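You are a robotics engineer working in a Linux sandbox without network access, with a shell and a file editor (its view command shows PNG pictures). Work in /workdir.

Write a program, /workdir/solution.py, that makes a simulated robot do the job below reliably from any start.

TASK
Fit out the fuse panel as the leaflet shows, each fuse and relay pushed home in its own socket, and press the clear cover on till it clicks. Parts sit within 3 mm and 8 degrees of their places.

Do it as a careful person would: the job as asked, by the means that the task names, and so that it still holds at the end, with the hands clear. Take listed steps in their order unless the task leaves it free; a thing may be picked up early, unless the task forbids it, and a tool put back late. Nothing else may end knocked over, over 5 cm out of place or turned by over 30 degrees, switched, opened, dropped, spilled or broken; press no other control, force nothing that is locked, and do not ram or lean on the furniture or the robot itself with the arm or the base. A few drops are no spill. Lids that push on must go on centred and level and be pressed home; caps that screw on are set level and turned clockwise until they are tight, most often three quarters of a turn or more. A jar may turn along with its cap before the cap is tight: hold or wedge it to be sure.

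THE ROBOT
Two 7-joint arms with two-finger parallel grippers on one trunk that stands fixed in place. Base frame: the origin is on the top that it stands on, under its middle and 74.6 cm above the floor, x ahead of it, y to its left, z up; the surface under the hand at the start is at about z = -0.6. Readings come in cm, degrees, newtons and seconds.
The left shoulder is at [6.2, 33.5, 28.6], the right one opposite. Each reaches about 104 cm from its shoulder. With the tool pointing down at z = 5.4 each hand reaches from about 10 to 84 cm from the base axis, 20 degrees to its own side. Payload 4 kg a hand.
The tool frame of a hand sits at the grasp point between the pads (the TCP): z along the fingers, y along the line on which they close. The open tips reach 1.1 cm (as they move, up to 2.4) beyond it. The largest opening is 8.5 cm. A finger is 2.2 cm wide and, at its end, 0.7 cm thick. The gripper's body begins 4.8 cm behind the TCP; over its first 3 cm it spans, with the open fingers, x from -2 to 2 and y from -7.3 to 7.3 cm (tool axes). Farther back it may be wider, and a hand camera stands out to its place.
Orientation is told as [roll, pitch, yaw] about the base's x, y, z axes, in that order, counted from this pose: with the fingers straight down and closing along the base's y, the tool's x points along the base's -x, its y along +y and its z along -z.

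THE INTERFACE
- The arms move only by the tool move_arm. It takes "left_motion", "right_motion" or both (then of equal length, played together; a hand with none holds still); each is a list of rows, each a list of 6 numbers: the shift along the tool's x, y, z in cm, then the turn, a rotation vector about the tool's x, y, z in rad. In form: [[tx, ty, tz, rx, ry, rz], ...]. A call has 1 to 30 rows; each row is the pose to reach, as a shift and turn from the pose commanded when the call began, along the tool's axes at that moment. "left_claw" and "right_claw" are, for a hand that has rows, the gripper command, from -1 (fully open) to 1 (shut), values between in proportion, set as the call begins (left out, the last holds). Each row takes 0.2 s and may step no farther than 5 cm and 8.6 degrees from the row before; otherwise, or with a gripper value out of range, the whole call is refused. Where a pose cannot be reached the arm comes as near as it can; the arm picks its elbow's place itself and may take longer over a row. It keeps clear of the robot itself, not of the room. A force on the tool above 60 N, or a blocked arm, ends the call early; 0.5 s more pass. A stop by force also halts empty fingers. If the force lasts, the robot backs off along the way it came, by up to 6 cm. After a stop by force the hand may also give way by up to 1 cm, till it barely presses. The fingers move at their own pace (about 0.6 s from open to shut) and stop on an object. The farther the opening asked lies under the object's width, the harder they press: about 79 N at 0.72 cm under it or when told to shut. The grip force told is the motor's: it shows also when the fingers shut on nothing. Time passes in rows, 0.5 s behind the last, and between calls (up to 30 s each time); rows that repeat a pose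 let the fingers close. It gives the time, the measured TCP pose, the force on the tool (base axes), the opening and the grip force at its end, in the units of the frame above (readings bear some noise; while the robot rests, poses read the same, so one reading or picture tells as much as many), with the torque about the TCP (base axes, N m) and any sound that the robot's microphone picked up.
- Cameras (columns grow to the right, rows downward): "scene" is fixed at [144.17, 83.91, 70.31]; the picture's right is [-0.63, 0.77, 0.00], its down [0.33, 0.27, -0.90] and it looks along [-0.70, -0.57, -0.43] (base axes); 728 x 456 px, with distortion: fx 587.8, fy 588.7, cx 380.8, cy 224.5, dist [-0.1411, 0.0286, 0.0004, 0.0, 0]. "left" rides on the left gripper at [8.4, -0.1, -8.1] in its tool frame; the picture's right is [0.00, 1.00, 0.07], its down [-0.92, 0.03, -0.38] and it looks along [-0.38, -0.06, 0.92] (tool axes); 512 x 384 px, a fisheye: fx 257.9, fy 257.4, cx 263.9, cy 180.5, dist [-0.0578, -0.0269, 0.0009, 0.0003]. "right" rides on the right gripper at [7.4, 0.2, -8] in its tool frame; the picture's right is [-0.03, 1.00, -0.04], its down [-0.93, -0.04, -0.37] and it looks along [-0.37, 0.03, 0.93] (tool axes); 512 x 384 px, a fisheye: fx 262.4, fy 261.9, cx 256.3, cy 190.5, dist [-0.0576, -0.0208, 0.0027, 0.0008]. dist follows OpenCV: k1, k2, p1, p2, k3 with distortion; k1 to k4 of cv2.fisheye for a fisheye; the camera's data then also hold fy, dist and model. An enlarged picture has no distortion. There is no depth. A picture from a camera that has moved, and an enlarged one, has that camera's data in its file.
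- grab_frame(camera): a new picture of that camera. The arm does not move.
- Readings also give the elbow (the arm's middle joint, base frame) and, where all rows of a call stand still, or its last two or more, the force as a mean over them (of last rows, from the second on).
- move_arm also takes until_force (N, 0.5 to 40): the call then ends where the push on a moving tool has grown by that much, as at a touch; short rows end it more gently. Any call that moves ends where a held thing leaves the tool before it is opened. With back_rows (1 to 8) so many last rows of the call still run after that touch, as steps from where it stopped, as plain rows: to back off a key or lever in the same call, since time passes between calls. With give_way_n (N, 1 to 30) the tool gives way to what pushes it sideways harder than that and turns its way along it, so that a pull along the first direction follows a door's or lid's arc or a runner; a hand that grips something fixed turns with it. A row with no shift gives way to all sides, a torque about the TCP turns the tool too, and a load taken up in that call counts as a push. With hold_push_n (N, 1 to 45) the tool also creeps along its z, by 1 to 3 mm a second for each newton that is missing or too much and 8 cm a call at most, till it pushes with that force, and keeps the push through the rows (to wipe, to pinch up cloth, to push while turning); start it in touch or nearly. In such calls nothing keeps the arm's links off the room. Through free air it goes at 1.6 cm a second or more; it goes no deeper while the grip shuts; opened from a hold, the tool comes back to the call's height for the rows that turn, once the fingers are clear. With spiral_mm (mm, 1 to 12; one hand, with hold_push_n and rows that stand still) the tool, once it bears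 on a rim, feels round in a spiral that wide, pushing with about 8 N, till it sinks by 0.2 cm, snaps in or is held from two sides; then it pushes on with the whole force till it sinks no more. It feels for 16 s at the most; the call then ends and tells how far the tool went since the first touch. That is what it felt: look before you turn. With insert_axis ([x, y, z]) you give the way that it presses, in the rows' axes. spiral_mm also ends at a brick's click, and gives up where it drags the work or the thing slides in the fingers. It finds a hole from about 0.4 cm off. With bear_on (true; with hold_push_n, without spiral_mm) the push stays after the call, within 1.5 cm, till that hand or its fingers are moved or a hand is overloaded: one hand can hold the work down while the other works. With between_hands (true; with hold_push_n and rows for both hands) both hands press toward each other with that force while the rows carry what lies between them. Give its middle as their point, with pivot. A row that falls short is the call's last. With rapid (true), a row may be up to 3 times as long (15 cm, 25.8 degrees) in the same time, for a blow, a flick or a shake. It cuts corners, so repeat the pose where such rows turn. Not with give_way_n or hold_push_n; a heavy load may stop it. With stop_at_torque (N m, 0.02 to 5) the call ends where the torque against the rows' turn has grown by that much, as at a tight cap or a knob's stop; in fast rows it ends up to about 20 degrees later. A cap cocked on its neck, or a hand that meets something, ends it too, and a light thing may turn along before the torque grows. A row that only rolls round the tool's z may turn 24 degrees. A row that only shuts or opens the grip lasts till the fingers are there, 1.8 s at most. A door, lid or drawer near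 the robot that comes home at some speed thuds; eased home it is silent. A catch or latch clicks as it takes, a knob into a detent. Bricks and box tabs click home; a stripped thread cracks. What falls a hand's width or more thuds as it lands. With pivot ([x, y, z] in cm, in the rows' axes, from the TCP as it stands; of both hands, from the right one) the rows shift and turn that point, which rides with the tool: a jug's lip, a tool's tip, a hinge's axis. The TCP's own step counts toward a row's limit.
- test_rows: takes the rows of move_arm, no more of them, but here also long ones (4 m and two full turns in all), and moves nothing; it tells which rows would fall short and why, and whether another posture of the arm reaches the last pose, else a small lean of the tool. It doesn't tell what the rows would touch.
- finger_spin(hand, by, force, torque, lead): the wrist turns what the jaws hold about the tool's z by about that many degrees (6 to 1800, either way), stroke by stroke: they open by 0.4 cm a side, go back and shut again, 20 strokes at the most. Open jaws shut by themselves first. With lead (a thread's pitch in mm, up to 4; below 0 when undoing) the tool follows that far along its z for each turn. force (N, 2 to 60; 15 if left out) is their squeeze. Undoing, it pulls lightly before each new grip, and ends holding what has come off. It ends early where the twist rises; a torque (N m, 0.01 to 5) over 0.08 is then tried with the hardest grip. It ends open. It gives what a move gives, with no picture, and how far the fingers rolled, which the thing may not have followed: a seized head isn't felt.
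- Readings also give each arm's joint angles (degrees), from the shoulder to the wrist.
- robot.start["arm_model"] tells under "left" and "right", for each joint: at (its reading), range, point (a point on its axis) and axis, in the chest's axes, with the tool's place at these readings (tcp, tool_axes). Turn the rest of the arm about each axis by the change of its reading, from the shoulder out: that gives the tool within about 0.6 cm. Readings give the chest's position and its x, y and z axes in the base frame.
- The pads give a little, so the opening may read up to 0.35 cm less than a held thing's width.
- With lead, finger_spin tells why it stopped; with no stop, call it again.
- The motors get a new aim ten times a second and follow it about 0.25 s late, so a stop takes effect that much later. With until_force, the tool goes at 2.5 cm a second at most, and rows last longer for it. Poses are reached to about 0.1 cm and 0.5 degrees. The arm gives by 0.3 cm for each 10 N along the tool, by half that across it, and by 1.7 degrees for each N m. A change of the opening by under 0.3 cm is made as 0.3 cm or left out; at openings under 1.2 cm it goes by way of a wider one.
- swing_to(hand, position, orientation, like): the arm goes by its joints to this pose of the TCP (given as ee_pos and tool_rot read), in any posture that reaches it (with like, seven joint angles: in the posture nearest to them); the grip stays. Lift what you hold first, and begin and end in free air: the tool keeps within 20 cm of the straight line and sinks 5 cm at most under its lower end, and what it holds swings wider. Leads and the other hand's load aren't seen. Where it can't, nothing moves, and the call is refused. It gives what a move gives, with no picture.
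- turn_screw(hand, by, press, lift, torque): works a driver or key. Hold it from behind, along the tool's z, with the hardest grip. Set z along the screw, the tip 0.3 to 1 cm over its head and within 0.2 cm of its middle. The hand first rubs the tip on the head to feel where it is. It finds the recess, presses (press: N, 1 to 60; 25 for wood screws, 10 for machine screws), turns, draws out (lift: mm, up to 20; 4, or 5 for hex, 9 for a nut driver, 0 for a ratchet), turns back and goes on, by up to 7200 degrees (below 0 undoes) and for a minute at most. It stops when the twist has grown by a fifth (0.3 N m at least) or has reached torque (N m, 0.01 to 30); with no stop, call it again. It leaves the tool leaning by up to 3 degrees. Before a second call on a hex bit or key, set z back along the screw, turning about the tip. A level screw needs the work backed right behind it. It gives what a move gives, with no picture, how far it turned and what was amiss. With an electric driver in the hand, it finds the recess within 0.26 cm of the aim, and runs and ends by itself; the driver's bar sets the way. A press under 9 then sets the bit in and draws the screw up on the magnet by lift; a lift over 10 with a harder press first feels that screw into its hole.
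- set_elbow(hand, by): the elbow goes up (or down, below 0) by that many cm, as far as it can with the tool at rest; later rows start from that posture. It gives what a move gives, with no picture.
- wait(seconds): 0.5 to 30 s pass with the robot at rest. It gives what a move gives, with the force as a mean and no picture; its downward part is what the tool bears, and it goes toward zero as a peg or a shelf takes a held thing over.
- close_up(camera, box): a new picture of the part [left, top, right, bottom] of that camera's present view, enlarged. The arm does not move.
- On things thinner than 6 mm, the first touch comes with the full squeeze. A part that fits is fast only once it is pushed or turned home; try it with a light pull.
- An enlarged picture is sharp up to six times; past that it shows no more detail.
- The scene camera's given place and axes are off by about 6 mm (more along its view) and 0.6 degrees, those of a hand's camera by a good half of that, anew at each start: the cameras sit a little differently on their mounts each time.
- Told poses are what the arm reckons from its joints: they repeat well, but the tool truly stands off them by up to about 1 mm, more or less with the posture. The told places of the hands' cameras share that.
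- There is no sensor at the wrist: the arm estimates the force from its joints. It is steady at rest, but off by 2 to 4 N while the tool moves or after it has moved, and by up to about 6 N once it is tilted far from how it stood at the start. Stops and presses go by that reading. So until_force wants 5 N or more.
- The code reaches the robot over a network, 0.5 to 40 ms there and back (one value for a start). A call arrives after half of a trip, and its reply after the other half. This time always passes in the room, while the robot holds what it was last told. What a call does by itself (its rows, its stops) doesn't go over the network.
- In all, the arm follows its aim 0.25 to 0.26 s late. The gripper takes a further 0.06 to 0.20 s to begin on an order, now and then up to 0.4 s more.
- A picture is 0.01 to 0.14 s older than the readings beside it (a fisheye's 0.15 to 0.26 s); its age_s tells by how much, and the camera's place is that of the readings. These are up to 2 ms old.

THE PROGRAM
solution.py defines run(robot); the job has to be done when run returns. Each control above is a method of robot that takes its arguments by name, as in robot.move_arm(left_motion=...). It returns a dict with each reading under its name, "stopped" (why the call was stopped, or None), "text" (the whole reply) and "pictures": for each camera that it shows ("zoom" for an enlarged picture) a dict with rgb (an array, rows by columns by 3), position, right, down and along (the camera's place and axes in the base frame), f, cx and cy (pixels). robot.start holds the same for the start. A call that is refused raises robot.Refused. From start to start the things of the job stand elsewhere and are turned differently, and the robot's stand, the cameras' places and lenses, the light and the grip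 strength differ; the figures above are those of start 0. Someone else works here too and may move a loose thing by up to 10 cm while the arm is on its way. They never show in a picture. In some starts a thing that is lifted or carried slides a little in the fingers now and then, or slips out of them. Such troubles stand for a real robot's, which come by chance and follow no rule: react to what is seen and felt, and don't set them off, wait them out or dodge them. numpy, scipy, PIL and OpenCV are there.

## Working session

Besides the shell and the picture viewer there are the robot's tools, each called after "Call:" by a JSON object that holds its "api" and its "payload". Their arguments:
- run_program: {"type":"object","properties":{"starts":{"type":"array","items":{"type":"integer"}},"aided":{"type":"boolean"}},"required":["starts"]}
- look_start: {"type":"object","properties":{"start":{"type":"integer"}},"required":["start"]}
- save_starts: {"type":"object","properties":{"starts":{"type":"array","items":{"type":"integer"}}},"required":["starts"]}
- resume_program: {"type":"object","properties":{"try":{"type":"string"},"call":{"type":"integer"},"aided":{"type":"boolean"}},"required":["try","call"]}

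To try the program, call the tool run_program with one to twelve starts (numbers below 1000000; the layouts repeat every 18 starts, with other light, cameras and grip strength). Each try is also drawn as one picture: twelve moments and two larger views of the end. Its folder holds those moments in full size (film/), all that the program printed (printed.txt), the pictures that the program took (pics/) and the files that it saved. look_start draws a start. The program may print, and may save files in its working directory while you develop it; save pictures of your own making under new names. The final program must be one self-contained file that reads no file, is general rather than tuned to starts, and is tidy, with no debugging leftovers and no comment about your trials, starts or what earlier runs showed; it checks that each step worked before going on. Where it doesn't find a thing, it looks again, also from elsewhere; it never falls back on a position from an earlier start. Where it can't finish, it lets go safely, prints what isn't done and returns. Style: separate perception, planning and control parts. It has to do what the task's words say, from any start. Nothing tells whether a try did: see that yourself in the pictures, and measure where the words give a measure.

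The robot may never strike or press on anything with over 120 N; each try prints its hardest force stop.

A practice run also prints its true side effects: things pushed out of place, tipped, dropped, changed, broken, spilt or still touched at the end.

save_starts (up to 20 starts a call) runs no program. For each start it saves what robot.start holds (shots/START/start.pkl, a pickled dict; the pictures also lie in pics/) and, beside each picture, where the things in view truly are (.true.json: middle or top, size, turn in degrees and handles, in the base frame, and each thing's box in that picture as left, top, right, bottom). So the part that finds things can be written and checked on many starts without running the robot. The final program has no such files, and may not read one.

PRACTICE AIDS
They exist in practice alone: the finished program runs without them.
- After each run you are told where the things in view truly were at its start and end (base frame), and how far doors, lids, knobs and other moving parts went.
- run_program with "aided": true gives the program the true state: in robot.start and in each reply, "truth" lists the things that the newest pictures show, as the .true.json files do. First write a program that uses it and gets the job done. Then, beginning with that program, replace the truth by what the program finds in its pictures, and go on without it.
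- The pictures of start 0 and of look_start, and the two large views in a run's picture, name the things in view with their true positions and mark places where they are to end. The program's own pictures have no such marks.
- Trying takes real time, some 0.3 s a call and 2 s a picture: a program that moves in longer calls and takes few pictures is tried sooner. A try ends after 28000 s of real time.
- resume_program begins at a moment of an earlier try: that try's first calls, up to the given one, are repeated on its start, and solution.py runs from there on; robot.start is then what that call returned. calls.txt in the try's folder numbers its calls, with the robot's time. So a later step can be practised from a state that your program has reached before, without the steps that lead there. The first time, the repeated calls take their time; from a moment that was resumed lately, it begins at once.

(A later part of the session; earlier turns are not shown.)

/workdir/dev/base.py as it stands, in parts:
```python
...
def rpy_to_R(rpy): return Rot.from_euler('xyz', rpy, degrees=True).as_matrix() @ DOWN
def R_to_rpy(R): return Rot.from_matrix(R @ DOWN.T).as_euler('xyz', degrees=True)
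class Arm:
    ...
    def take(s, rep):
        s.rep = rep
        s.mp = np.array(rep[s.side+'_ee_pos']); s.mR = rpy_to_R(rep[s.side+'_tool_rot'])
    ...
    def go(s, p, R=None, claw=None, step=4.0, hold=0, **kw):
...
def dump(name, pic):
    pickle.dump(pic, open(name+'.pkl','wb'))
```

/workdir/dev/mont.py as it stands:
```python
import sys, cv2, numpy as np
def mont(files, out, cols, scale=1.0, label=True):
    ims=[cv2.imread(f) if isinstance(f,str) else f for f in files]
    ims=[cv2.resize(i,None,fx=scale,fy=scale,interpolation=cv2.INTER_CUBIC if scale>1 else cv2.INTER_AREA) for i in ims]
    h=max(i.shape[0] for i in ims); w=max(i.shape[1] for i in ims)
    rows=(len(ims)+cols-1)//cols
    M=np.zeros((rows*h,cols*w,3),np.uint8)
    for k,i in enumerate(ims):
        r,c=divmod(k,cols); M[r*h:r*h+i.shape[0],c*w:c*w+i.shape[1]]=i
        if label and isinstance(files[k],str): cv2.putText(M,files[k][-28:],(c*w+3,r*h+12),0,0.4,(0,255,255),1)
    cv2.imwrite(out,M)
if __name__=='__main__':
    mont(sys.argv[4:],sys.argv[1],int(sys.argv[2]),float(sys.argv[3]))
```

View /workdir/pics/m1.png

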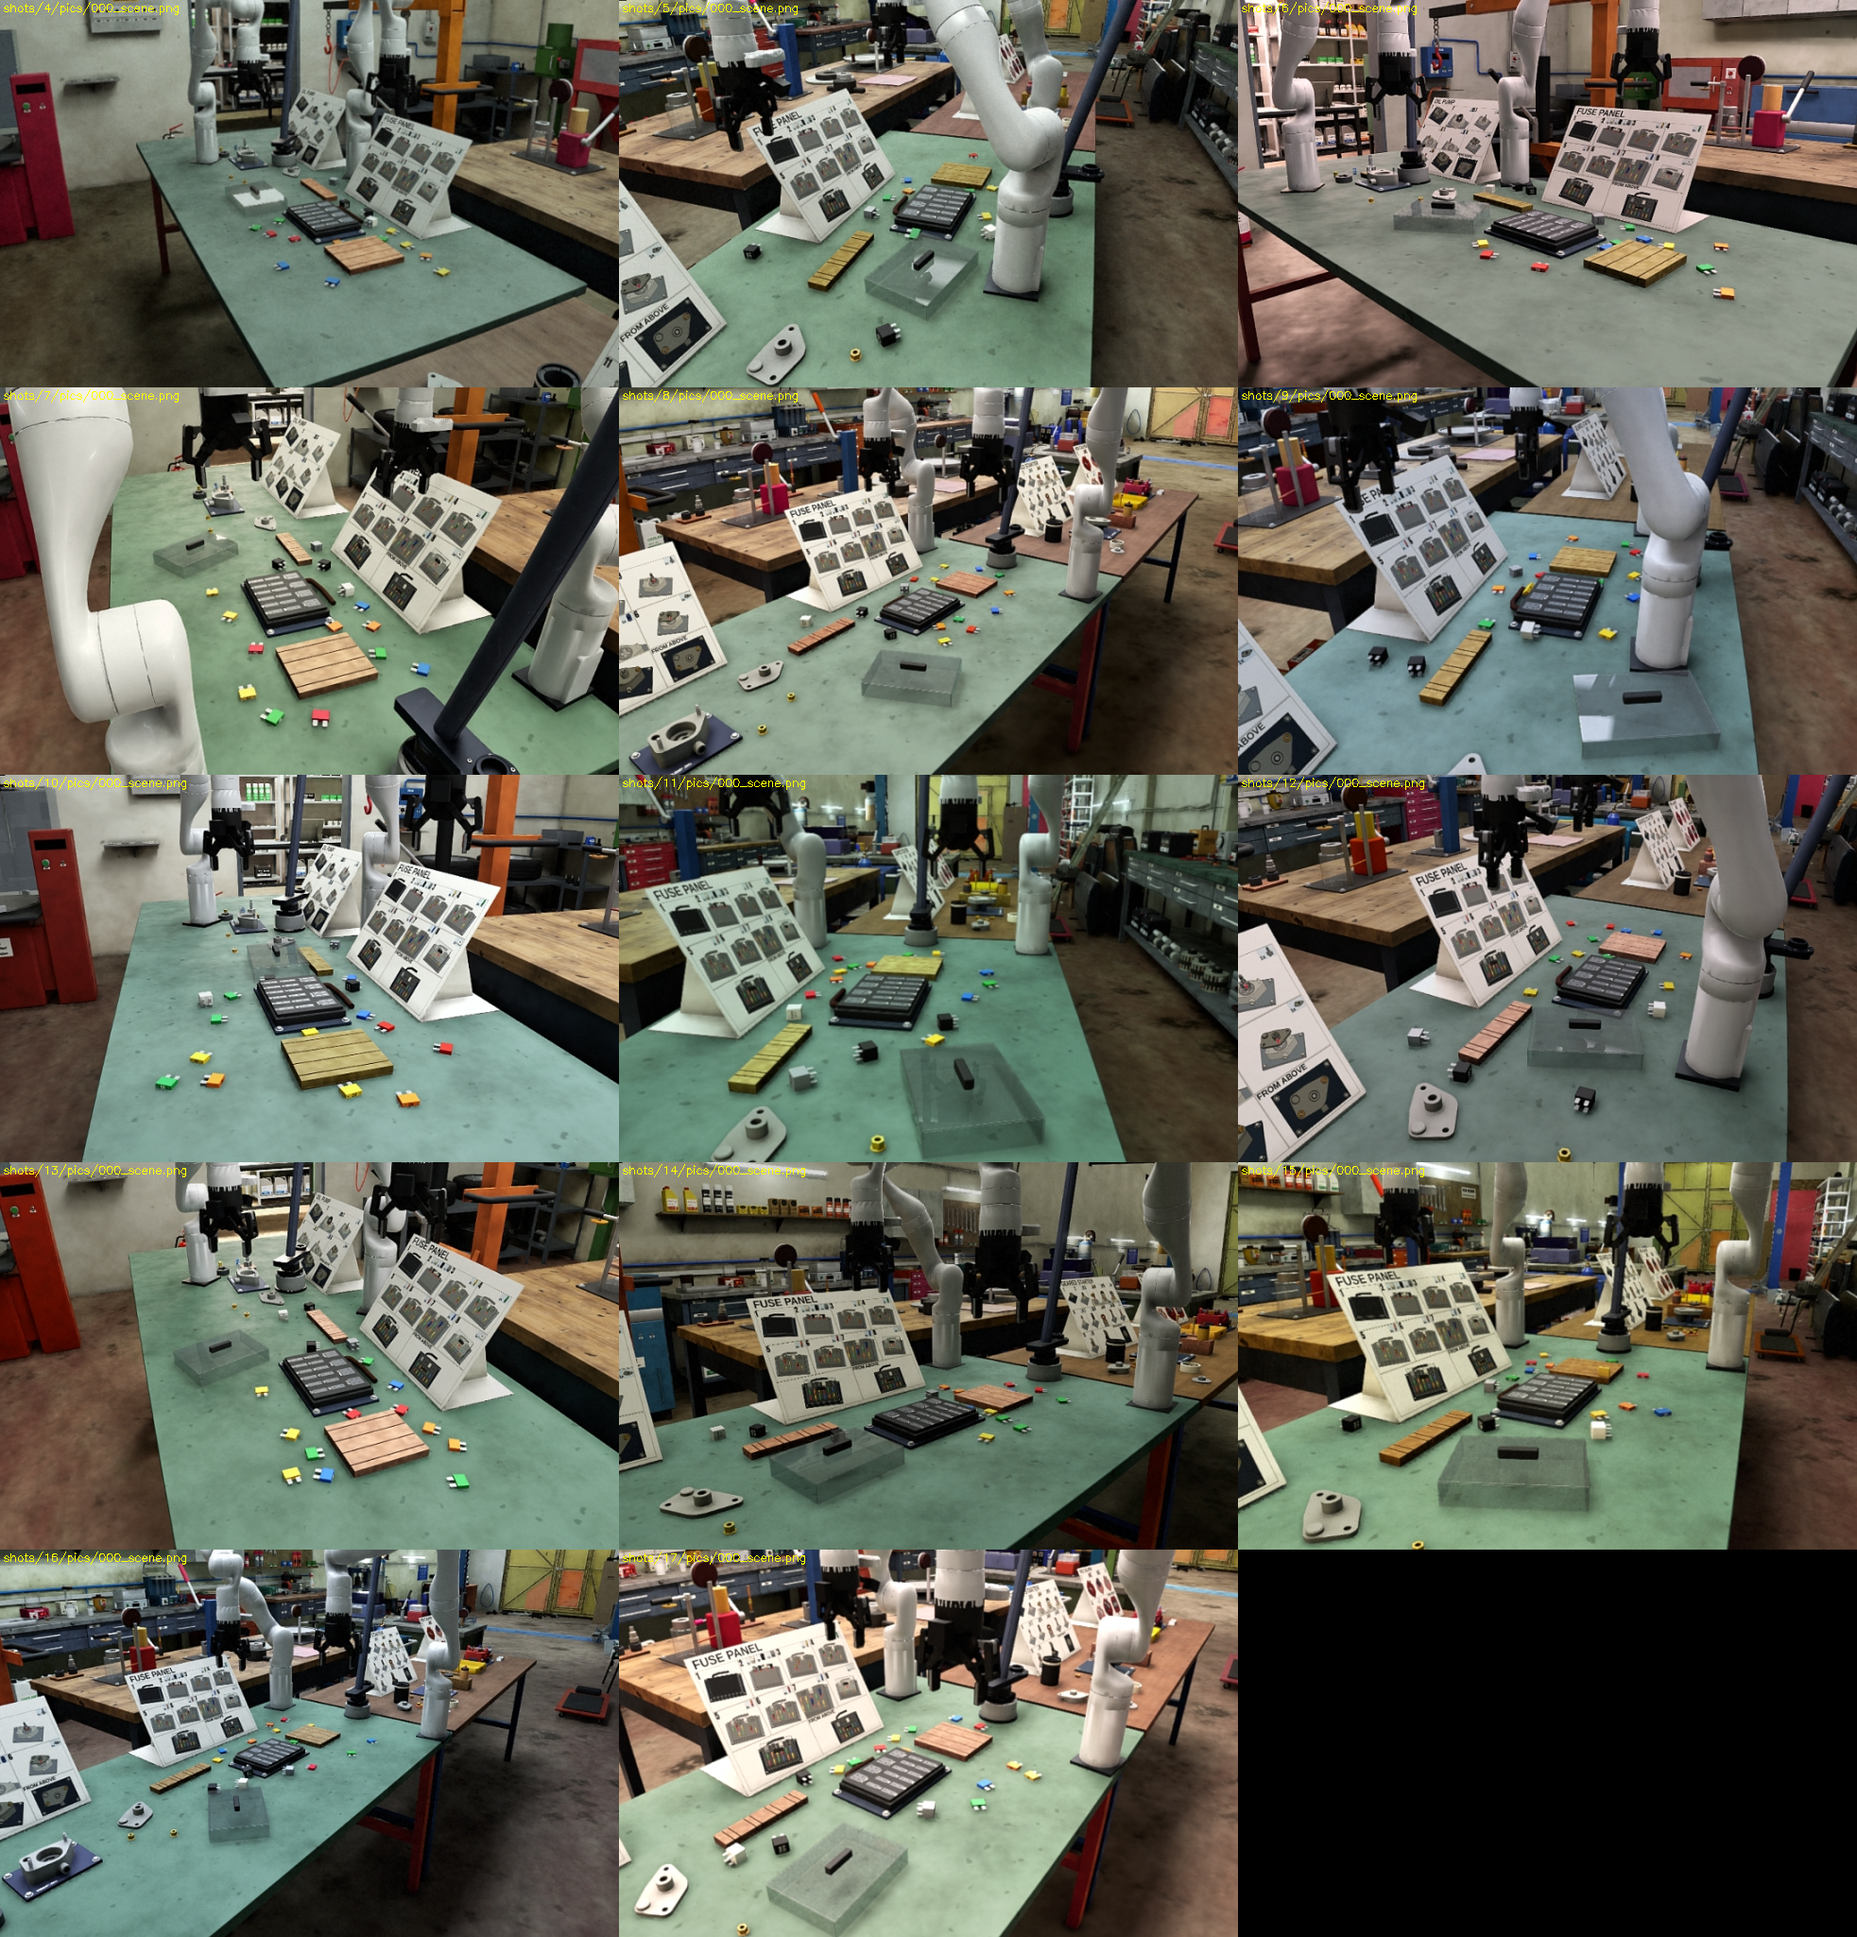

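```bash
cd /workdir; python3 - <<'E'
import sys; sys.path.insert(0,'dev')
from base import *
np.set_printoptions(precision=2,suppress=True,linewidth=200)
for s in range(18):
    d=pickle.load(open(f'shots/{s}/start.pkl','rb'))
    out=f'{s:2d} '
    for c in ['left','right']:
        p=d['pictures'][c]; R=rpy_to_R(d[c+'_tool_rot']); t=np.array(d[c+'_ee_pos'])
        out+=f"{R.T@(p['position']-t)} {R.T@p['along']} f{p['f']:.0f} {p['model'][0]} {p['rgb'].shape[1]} {d[c+'_tool_rot'][2]} {d['arm_model'][c]['point'][0]}| "
    print(out, d['pictures']['scene']['f'], d['pictures']['scene']['rgb'].shape[:2])
E
```

```text
 0 [ 8.32 -0.22 -7.95] [-0.38 -0.06  0.92] f258 f 512 0.0 [6.0, 33.0, -12.83]| [ 7.33  0.27 -7.97] [-0.37  0.03  0.93] f262 f 512 0.1 [6.0, -33.0, -12.83]|  587.8 (456, 728)
 1 [ 8.02  0.41 -8.09] [-0.46 -0.05  0.89] f267 f 512 0.0 [6.0, 33.0, -12.83]| [ 8.11  0.34 -8.41] [-0.36  0.07  0.93] f265 f 512 0.0 [6.0, -33.0, -12.83]|  545.5 (456, 728)
 2 [ 8.11  0.1  -8.23] [-0.43  0.01  0.9 ] f273 f 512 -0.1 [6.0, 33.0, -12.83]| [ 8.14  0.62 -7.86] [-0.41  0.01  0.91] f264 f 512 0.0 [6.0, -33.0, -12.83]|  548.3 (456, 728)
 3 [ 7.82  0.29 -7.78] [-0.4  -0.05  0.92] f258 f 512 0.1 [6.0, 33.0, -12.83]| [ 7.86  0.46 -7.91] [-0.46 -0.01  0.89] f260 f 512 0.0 [6.0, -33.0, -12.83]|  560.8 (456, 728)
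 4 [ 7.99  0.35 -7.96] [-0.37  0.04  0.93] f267 f 512 0.0 [6.0, 33.0, -12.83]| [ 7.58  0.02 -8.06] [-0.41 -0.03  0.91] f270 f 512 0.1 [6.0, -33.0, -12.83]|  576.2 (456, 728)
 5 [ 8.48 -0.54 -8.2 ] [-0.41 -0.06  0.91] f269 f 512 0.0 [6.0, 33.0, -12.83]| [ 7.89  0.23 -7.84] [-0.47  0.05  0.88] f258 f 512 0.0 [6.0, -33.0, -12.83]|  484.3 (456, 728)
 6 [ 7.95 -0.58 -8.01] [-0.51 -0.06  0.86] f257 f 512 0.0 [6.0, 33.0, -12.83]| [ 7.97  0.49 -8.  ] [-0.36  0.06  0.93] f259 f 512 0.0 [6.0, -33.0, -12.83]|  564.8 (456, 728)
 7 [ 8.08  0.33 -7.79] [-0.5   0.01  0.86] f269 f 512 0.0 [6.0, 33.0, -12.83]| [ 7.57  0.17 -7.97] [-0.36  0.01  0.93] f251 f 512 0.0 [6.0, -33.0, -12.83]|  522.3 (456, 728)
 8 [ 8.07  0.16 -8.27] [-0.48 -0.05  0.88] f248 f 512 0.0 [6.0, 33.0, -12.83]| [ 7.9   0.25 -7.97] [-0.49 -0.03  0.87] f252 f 512 -0.2 [6.0, -33.0, -12.83]|  576.2 (456, 728)
 9 [ 8.4   0.46 -8.32] [-0.41 -0.03  0.91] f269 f 512 0.0 [6.0, 33.0, -12.83]| [ 7.8   0.18 -8.22] [-0.38  0.06  0.92] f267 f 512 -0.1 [6.0, -33.0, -12.83]|  526.6 (456, 728)
10 [ 7.42  0.54 -7.91] [-0.46  0.03  0.89] f277 f 512 -0.2 [6.0, 33.0, -12.83]| [ 8.05 -0.12 -8.14] [-0.43 -0.01  0.9 ] f260 f 512 0.0 [6.0, -33.0, -12.83]|  538.0 (456, 728)
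11 [ 8.04 -0.11 -7.7 ] [-0.45  0.07  0.89] f276 f 512 0.1 [6.0, 33.0, -12.83]| [ 8.08 -0.56 -8.29] [-0.42 -0.04  0.91] f270 f 512 -0.1 [6.0, -33.0, -12.83]|  565.0 (456, 728)
12 [ 8.27  0.16 -7.98] [-0.51  0.06  0.86] f259 f 512 0.0 [6.0, 33.0, -12.83]| [ 8.1  -0.47 -8.41] [-0.38 -0.01  0.93] f266 f 512 0.0 [6.0, -33.0, -12.83]|  525.4 (456, 728)
13 [ 8.1  -0.38 -7.88] [-0.46  0.01  0.89] f263 f 512 -0.1 [6.0, 33.0, -12.83]| [ 7.56 -0.41 -8.02] [-0.42  0.02  0.91] f254 f 512 0.0 [6.0, -33.0, -12.83]|  540.4 (456, 728)
14 [ 7.82 -0.34 -8.23] [-0.38 -0.04  0.93] f265 f 512 0.1 [6.0, 33.0, -12.83]| [ 7.72 -0.52 -8.45] [-0.44 -0.04  0.9 ] f265 f 512 0.2 [6.0, -33.0, -12.83]|  538.6 (456, 728)
15 [ 7.57  0.17 -8.24] [-0.51  0.04  0.86] f268 f 512 0.0 [6.0, 33.0, -12.83]| [ 8.23  0.61 -8.29] [-0.42  0.02  0.91] f255 f 512 0.0 [6.0, -33.0, -12.83]|  537.8 (456, 728)
16 [ 7.89  0.08 -8.23] [-0.39 -0.05  0.92] f273 f 512 0.1 [6.0, 33.0, -12.83]| [ 7.45 -0.29 -8.26] [-0.37 -0.02  0.93] f278 f 512 0.0 [6.0, -33.0, -12.83]|  542.8 (456, 728)
17 [ 8.25  0.18 -7.97] [-0.47  0.01  0.88] f267 f 512 0.0 [6.0, 33.0, -12.83]| [ 7.98 -0.42 -7.93] [-0.4   0.07  0.91] f266 f 512 0.0 [6.0, -33.0, -12.83]|  565.5 (456, 728)
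```

```bash
cd /workdir; cat > dev/kin0.py <<'E'
class Kin:
    def __init__(s, start, side):
        m = start['arm_model'][side]
        C = np.array(start['chest axes']).T; c = np.array(start['chest position'])
        s.at = np.radians(m['at']); s.lim = np.radians(m['range'])
        s.pt = np.array(m['point']) @ C.T + c
        ax = np.array(m['axis']) @ C.T; s.ax = ax/np.linalg.norm(ax,axis=1)[:,None]
        s.tcp = np.array(start[side+'_ee_pos']); s.R0 = rpy_to_R(start[side+'_tool_rot'])
    def fk(s, q):
        q = np.atleast_2d(q); n = len(q)
        R = np.tile(np.eye(3),(n,1,1)); t = np.zeros((n,3)); P=[]; A=[]
        for j in range(7):
            p = R@s.pt[j]+t; P.append(p); A.append(R@s.ax[j])
            R = R@Rot.from_rotvec(np.outer(q[:,j]-s.at[j], s.ax[j])).as_matrix()
            t = p - R@s.pt[j]
        return R@s.tcp+t, R@s.R0, np.stack(P,1), np.stack(A,1)
    def ik(s, p, R, near=None):
        rng = np.random.default_rng(0)
        q = rng.uniform(s.lim[:,0]*.8, s.lim[:,1]*.8, (300,7))
        for it in range(40):
            tp,tR,P,A = s.fk(q)
            e = np.c_[(p-tp)/30, Rot.from_matrix(R@tR.transpose(0,2,1)).as_rotvec()]
            J = np.concatenate([np.cross(A, tp[:,None]-P)/30, A],2).transpose(0,2,1)
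            dq = (J.transpose(0,2,1)@np.linalg.solve(J@J.transpose(0,2,1)+1e-3*np.eye(6), e[...,None]))[...,0]
            dq /= np.maximum(1,np.abs(dq).max(1)/.5)[:,None]
            q = np.clip(q+dq, s.lim[:,0], s.lim[:,1])
        ok = np.linalg.norm(e,axis=1)<1e-3
        mar = np.minimum(q-s.lim[:,0], s.lim[:,1]-q).min(1)
        cost = -P[:,3,2]/20 - 5*np.minimum(mar,.5) + (0 if near is None else .15*np.abs(q-near).sum(1))
        cost[~ok]=1e9
        return q[cost.argmin()] if ok.any() else None
def swing(a, K, p, R):
    q0 = np.radians(a.rep[a.side+'_joint angles']); q = K.ik(np.array(p,float), R, q0)
    if q is None: print('no ik', p); return False
    try: rep = a.r.swing_to(hand=a.side, position=list(map(float,p)), orientation=list(map(float,R_to_rpy(R))), like=list(map(float,np.degrees(q))))
    except a.r.Refused as e: print('refused', e); return False
    a.take(rep); a.p, a.R = np.array(p,float), R
    print('swing', rep['time'], np.degrees(q).round(), rep[a.side+'_joint angles'], (a.mp-p).round(2), Rot.from_matrix(a.mR@R.T).as_rotvec(degrees=True).round(2), rep['stopped'])
    return True
def project(pic, X):
    X = np.atleast_2d(X)-pic['position']; c = X@np.array([pic['right'],pic['down'],pic['along']]).T
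    m = pic.get('model'); fy = pic.get('fy',pic['f'])
    if m=='fisheye':
        r=np.hypot(c[:,0],c[:,1]); th=np.arctan2(r,c[:,2]); k=pic['dist']
        u=c[:,:2]*(th*(1+k[0]*th**2+k[1]*th**4+k[2]*th**6+k[3]*th**8)/np.maximum(r,1e-9))[:,None]
    else:
        u=c[:,:2]/c[:,2:]
        if m=='radial':
            r2=(u**2).sum(1,keepdims=True); k=pic['dist']; u=u*(1+k[0]*r2+k[1]*r2**2)
    return u*[pic['f'],fy]+[pic['cx'],pic['cy']]
def campic(robot, a):
    s=robot.start; p=dict(s['pictures'][a.side]); D=a.mR@rpy_to_R(s[a.side+'_tool_rot']).T
    p['position']=a.mp+D@(p['position']-s[a.side+'_ee_pos'])
    for k in ('right','down','along'): p[k]=D@p[k]
    return p
N=[0]
def zoom(robot, a, X, rad, name=None):
    pic = robot.start['pictures']['scene'] if a is None else campic(robot,a)
    u = project(pic, np.array(X,float))[0]; h = pic['f']*rad/np.linalg.norm(X-pic['position'])
    H,W = pic['rgb'].shape[:2]
    r = robot.close_up(camera='scene' if a is None else a.side, box=[float(v) for v in (max(0,u[0]-h),max(0,u[1]-h),min(W,u[0]+h),min(H,u[1]+h))])
    z = r['pictures']['zoom']; N[0]+=1
    if a is not None: z['tool']=(a.mp,a.mR); z['side']=a.side
    dump(f'z{N[0]:02d}_{name}', z); return z
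def look(robot, a, K, X, dist, yaw, tilt=0):
    s=robot.start; p=s['pictures'][a.side]; R0=rpy_to_R(s[a.side+'_tool_rot']); c=R0.T@(p['position']-s[a.side+'_ee_pos'])
    R = rpy_to_R([0,10-tilt,yaw]); d = R@np.array([-np.sin(.1745),0,np.cos(.1745)])
    return swing(a,K,np.array(X)-d*dist-R@c,R)
E
cat > dev/e2.py <<'E'
def run(robot):
    L = Arm(robot,'left'); Rr = Arm(robot,'right'); KL=Kin(robot.start,'left'); KR=Kin(robot.start,'right')
    Rr.go([25,-40,40])
    for x in (45,62):
        for y,z in ((-27,10),(-33,20)): zoom(robot,None,[x,y,z],9,'leaf')
    P=np.array([52,0,2.])
    look(robot,L,KL,P,32,0); zoom(robot,L,P,11,'panel')
    for dx in(-4.5,4.5):
        for dy in (-3.5,3.5): zoom(robot,L,P+[dx,dy,0],5,'panelq')
    for yaw,tilt in ((0,35),(60,-10),(120,0),(180,0),(180,25),(250,35)):
        if look(robot,L,KL,P,30,yaw,tilt): zoom(robot,L,P,11,'panel')
    C=np.array([79,10,3.])
    for yaw,tilt in ((0,10),(0,45),(-40,50)):
        if look(robot,L,KL,C,30,yaw,tilt): zoom(robot,L,C,12,'cover')
    F=np.array([39.6,15.6,-.2])
    for yaw,tilt in ((0,0),(0,45),(-60,45)):
        if look(robot,L,KL,F,20,yaw,tilt): zoom(robot,L,F,3,'fuse')
    F=np.array([57.7,-17.6,.5])
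    for yaw,tilt in ((-40,15),(-40,45),(-90,45)):
        if look(robot,L,KL,F,26,yaw,tilt): zoom(robot,L,F,3,'relay')
    swing(L,KL,[45,10,25],rpy_to_R([0,0,36])); zoom(robot,None,L.mp+[0,0,8],13,'grip')
    L.go(L.p,claw=0.3,hold=4); print(L.rep['text']); zoom(robot,None,L.mp+[0,0,3],7,'grip')
    swing(L,KL,[45,10,25],rpy_to_R([0,0,126])); zoom(robot,None,L.mp+[0,0,8],13,'grip')
    L.go(L.p,claw=1,hold=4); print(L.rep['left_opening']); zoom(robot,L,L.mp+[0,0,-1],3,'tips')
E
cat dev/base.py dev/kin0.py dev/e2.py > solution.py
```

```text
(no output)
```

Call:
{"api": "run_program", "payload": {"starts": [0], "aided": true}}

```text
start 0: the program ran to its end; ended at 83 s after 43 calls; force stops 0; side effects: none; picture: runs/003_start0/film.png
truly, at the start (base frame, cm): fifty amp blade fuse middle [41.0, -7.1, 0.4], turned 175.0 degrees; twenty amp blade fuse middle [46.9, -16.7, -0.2], turned 38.0 degrees; thirty amp blade fuse middle [34.1, -12.1, -0.2], turned 167.0 degrees; sixty amp blade fuse middle [38.8, 23.2, -0.2], turned 137.0 degrees; forty amp blade fuse middle [58.9, 12.5, -0.2], turned 127.0 degrees; twenty amp blade fuse middle [16.0, 8.4, -0.2], turned -143.0 degrees; thirty amp blade fuse middle [17.1, -1.4, -0.2], turned -173.0 degrees; forty amp blade fuse middle [40.5, -16.8, -0.2], turned 6.0 degrees; twenty amp blade fuse middle [20.2, -9.7, -0.2], turned 76.0 degrees; fifty amp blade fuse middle [25.8, -20.5, -0.2], turned -54.0 degrees; thirty amp blade fuse middle [11.6, 0.5, -0.2], turned -28.0 degrees; sixty amp blade fuse middle [39.6, 15.6, -0.2], turned -105.0 degrees; pump relay middle [57.7, -17.6, 0.5], turned 36.0 degrees; fan relay middle [80.4, -24.5, 0.5], turned -41.0 degrees; horn relay middle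 [52.0, -10.2, 1.1], turned -96.0 degrees; fan relay middle [65.9, -19.9, 0.5], turned 150.0 degrees
truly, at the end (base frame, cm): fifty amp blade fuse middle [41.0, -7.1, 0.4], turned 175.0 degrees; twenty amp blade fuse middle [46.9, -16.7, -0.2], turned 38.0 degrees; thirty amp blade fuse middle [34.1, -12.1, -0.2], turned 167.0 degrees; sixty amp blade fuse middle [38.8, 23.2, -0.2], turned 137.0 degrees; forty amp blade fuse middle [58.9, 12.5, -0.2], turned 127.0 degrees; twenty amp blade fuse middle [16.0, 8.4, -0.2], turned -143.0 degrees; thirty amp blade fuse middle [17.1, -1.4, -0.2], turned -173.0 degrees; forty amp blade fuse middle [40.5, -16.8, -0.2], turned 6.0 degrees; twenty amp blade fuse middle [20.2, -9.7, -0.2], turned 76.0 degrees; fifty amp blade fuse middle [25.8, -20.5, -0.2], turned -54.0 degrees; thirty amp blade fuse middle [11.6, 0.5, -0.2], turned -28.0 degrees; sixty amp blade fuse middle [39.6, 15.6, -0.2], turned -105.0 degrees; pump relay middle [57.7, -17.6, 0.5], turned 36.0 degrees; fan relay middle [80.4, -24.5, 0.5], turned -41.0 degrees; horn relay middle [52.0, -10.2, 1.1], turned -96.0 degrees; fan relay middle [65.9, -19.9, 0.5], turned 150.0 degrees
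91.0, 0.4, 55.7, 28.3] [-0.03  0.01 -0.05] [ 0.04  0.14 -0.22] None
swing 21.3 [ 38.  27.  -9.  88.  13.  59. -52.] [38.8, 27.0, -8.2, 87.4, 12.4, 59.5, -51.6] [ 0.02 -0.05  0.03] [0.  0.3 0. ] None
swing 24.4 [ 28.  55.  -9.  35.  -1. 104. -34.] [27.6, 55.1, -10.5, 34.1, 0.2, 103.8, -34.5] [ 0.01 -0.03 -0.07] [ 0.1   0.1  -0.13] None
swing 27.5 [ 10.  38. -10.  73. -20.  71. -82.] [10.8, 37.9, -8.9, 73.0, -20.5, 71.6, -81.0] [ 0.02 -0.03 -0.06] [ 0.12  0.05 -0.04] None
no ik [82.11152742 10.22       24.5944041 ]
swing 35.1 [  16.   35.  -17.   85. -134.  -36.  -59.] [16.1, 35.4, -17.2, 85.5, -133.8, -36.3, -59.8] [ 0.03  0.05 -0.01] [ 0.08 -0.2  -0.14] None
swing 40.0 [   6.   34.    4.   91.  -53.   32. -102.] [5.8, 33.9, 4.5, 91.8, -54.0, 32.0, -101.5] [-0.02 -0.02 -0.  ] [-0.12 -0.03  0.14] None
swing 53.1 [  4.  41. -27.  94.  15.  59. 145.] [2.3, 41.3, -29.3, 93.8, 16.7, 59.2, 143.4] [-0.   -0.01 -0.03] [-0.   0.1  0.1] None
no ik [36.83360769 15.82       12.20249845]
swing 57.9 [-21.  24. -25. 143.  82. -20. 155.] [-22.0, 23.7, -26.0, 142.6, 82.0, -19.8, 154.7] [-0.01 -0.02 -0.  ] [-0.08  0.14  0.09] None
no ik [ 59.56712737 -18.87951628  18.41968096]
swing 61.0 [ 33.  37. -20.  96.  50.  20. 131.] [31.7, 37.2, -22.7, 95.3, 51.8, 21.7, 129.8] [ 0.01 -0.    0.02] [0.19 0.23 0.  ] None
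swing 65.9 [ 29.  46.   5.  73. 135. -54.  89.] [29.2, 46.2, 5.4, 72.7, 134.7, -53.6, 89.3] [-0.01 -0.01 -0.01] [ 0.  -0.   0.1] None
swing 73.5 [ 33.  22.   3.  89.  -1.  69. 115.] [31.2, 22.4, 1.1, 89.1, -0.2, 68.4, 113.7] [ 0.04 -0.03  0.  ] [ 0.12 -0.16  0.2 ] None
time: 75.6
left_ee_pos: [44.98, 10.03, 24.99]
left_tool_rot: [0.0, -0.2, 36.2]
left_force: [0.4, -1.2, 0.3]
left_mean force: [0.35, -1.06, 0.2]
left_moment: [0.01, 0.08, -0.07]
left_opening: 2.96
left_finger_force: 0.1
left_joint angles: [31.2, 22.3, 1.0, 89.3, -0.2, 68.3, 113.7]
left_elbow: [19.91, 25.2, 67.5]
right_ee_pos: [24.99, -40.02, 40.02]
right_tool_rot: [0.0, 0.0, 0.1]
right_force: [0.2, 0.8, 0.9]
right_mean force: [0.18, 0.86, 1.04]
right_moment: [-0.08, 0.26, 0.06]
right_opening: 8.51
right_finger_force: 0.0
right_joint angles: [85.3, -42.4, 39.2, 103.0, 27.0, 110.1, 135.7]
right_elbow: [4.39, -61.02, 59.9]
left joints allow a turn about the tool's z of: [70.0, -350.0]
chest position: [-0.0, 0.0, 28.58]
chest axes: [[1.0, 0.0, 0.0], [0.0, 1.0, 0.0], [0.0, 0.0, 1.0]]
swing 80.9 [31. 22.  1. 89. -1. 68. 24.] [31.3, 22.4, 1.3, 89.2, -0.5, 68.5, 24.2] [ 0.01  0.   -0.01] [ 0.   0.  -0.1] None
0.0
```

```bash
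cd /workdir; d=$(ls -d runs/* | tail -1); ls $d; grep -v "^left\|^right\|^chest" $d/printed.txt
```

```text
calls.txt
film
film.png
pics
printed.txt
solution.py
z01_leaf.pkl
z02_leaf.pkl
z03_leaf.pkl
z04_leaf.pkl
z05_panel.pkl
z06_panelq.pkl
z07_panelq.pkl
z08_panelq.pkl
z09_panelq.pkl
z10_panel.pkl
z11_panel.pkl
z12_panel.pkl
z13_panel.pkl
z14_panel.pkl
z15_panel.pkl
z16_cover.pkl
z17_cover.pkl
z18_fuse.pkl
z19_fuse.pkl
z20_relay.pkl
z21_relay.pkl
z22_grip.pkl
z23_grip.pkl
z24_grip.pkl
z25_tips.pkl
swing 4.7 [ 26.  59. -16.  24.   8. 107. 146.] [25.9, 58.5, -17.8, 24.7, 9.6, 105.9, 145.7] [-0.01 -0.01 -0.02] [-0.1  -0.2  -0.18] None
swing 8.8 [ 38.  23. -18. 100.  37.  49. 104.] [39.0, 22.9, -16.3, 99.8, 35.9, 48.3, 104.7] [-0.02  0.05 -0.02] [0.09 0.1  0.14] None
swing 12.0 [  8.  43. -14.  65. -11.  77. 104.] [7.8, 43.2, -14.2, 65.0, -10.2, 77.0, 104.1] [ 0.05 -0.04 -0.04] [ 0.05  0.08 -0.03] None
swing 16.6 [ 21.  25. -12.  91.   0.  55.  28.] [21.1, 25.2, -12.2, 91.0, 0.4, 55.7, 28.3] [-0.03  0.01 -0.05] [ 0.04  0.14 -0.22] None
swing 21.3 [ 38.  27.  -9.  88.  13.  59. -52.] [38.8, 27.0, -8.2, 87.4, 12.4, 59.5, -51.6] [ 0.02 -0.05  0.03] [0.  0.3 0. ] None
swing 24.4 [ 28.  55.  -9.  35.  -1. 104. -34.] [27.6, 55.1, -10.5, 34.1, 0.2, 103.8, -34.5] [ 0.01 -0.03 -0.07] [ 0.1   0.1  -0.13] None
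swing 27.5 [ 10.  38. -10.  73. -20.  71. -82.] [10.8, 37.9, -8.9, 73.0, -20.5, 71.6, -81.0] [ 0.02 -0.03 -0.06] [ 0.12  0.05 -0.04] None
no ik [82.11152742 10.22       24.5944041 ]
swing 35.1 [  16.   35.  -17.   85. -134.  -36.  -59.] [16.1, 35.4, -17.2, 85.5, -133.8, -36.3, -59.8] [ 0.03  0.05 -0.01] [ 0.08 -0.2  -0.14] None
swing 40.0 [   6.   34.    4.   91.  -53.   32. -102.] [5.8, 33.9, 4.5, 91.8, -54.0, 32.0, -101.5] [-0.02 -0.02 -0.  ] [-0.12 -0.03  0.14] None
swing 53.1 [  4.  41. -27.  94.  15.  59. 145.] [2.3, 41.3, -29.3, 93.8, 16.7, 59.2, 143.4] [-0.   -0.01 -0.03] [-0.   0.1  0.1] None
no ik [36.83360769 15.82       12.20249845]
swing 57.9 [-21.  24. -25. 143.  82. -20. 155.] [-22.0, 23.7, -26.0, 142.6, 82.0, -19.8, 154.7] [-0.01 -0.02 -0.  ] [-0.08  0.14  0.09] None
no ik [ 59.56712737 -18.87951628  18.41968096]
swing 61.0 [ 33.  37. -20.  96.  50.  20. 131.] [31.7, 37.2, -22.7, 95.3, 51.8, 21.7, 129.8] [ 0.01 -0.    0.02] [0.19 0.23 0.  ] None
swing 65.9 [ 29.  46.   5.  73. 135. -54.  89.] [29.2, 46.2, 5.4, 72.7, 134.7, -53.6, 89.3] [-0.01 -0.01 -0.01] [ 0.  -0.   0.1] None
swing 73.5 [ 33.  22.   3.  89.  -1.  69. 115.] [31.2, 22.4, 1.1, 89.1, -0.2, 68.4, 113.7] [ 0.04 -0.03  0.  ] [ 0.12 -0.16  0.2 ] None
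time: 75.6
swing 80.9 [31. 22.  1. 89. -1. 68. 24.] [31.3, 22.4, 1.3, 89.2, -0.5, 68.5, 24.2] [ 0.01  0.   -0.01] [ 0.   0.  -0.1] None
0.0
```

```bash
cd /workdir; cat > dev/mp.py <<'E'
import sys,pickle,cv2; sys.path.insert(0,'/workdir/dev')
from mont import mont
mont([pickle.load(open(f,'rb'))['rgb'][...,::-1].copy() for f in sys.argv[4:]],sys.argv[1],int(sys.argv[2]),float(sys.argv[3]))
E
d=runs/003_start0; python3 dev/mp.py pics/m1.png 4 0.9 $d/z{05,06,08,10,16,17,18,19,20,21,25,15}*; python3 dev/mp.py pics/m2.png 2 1 $d/z{02,04,22,23,24}*
```

```text
(no output)
```

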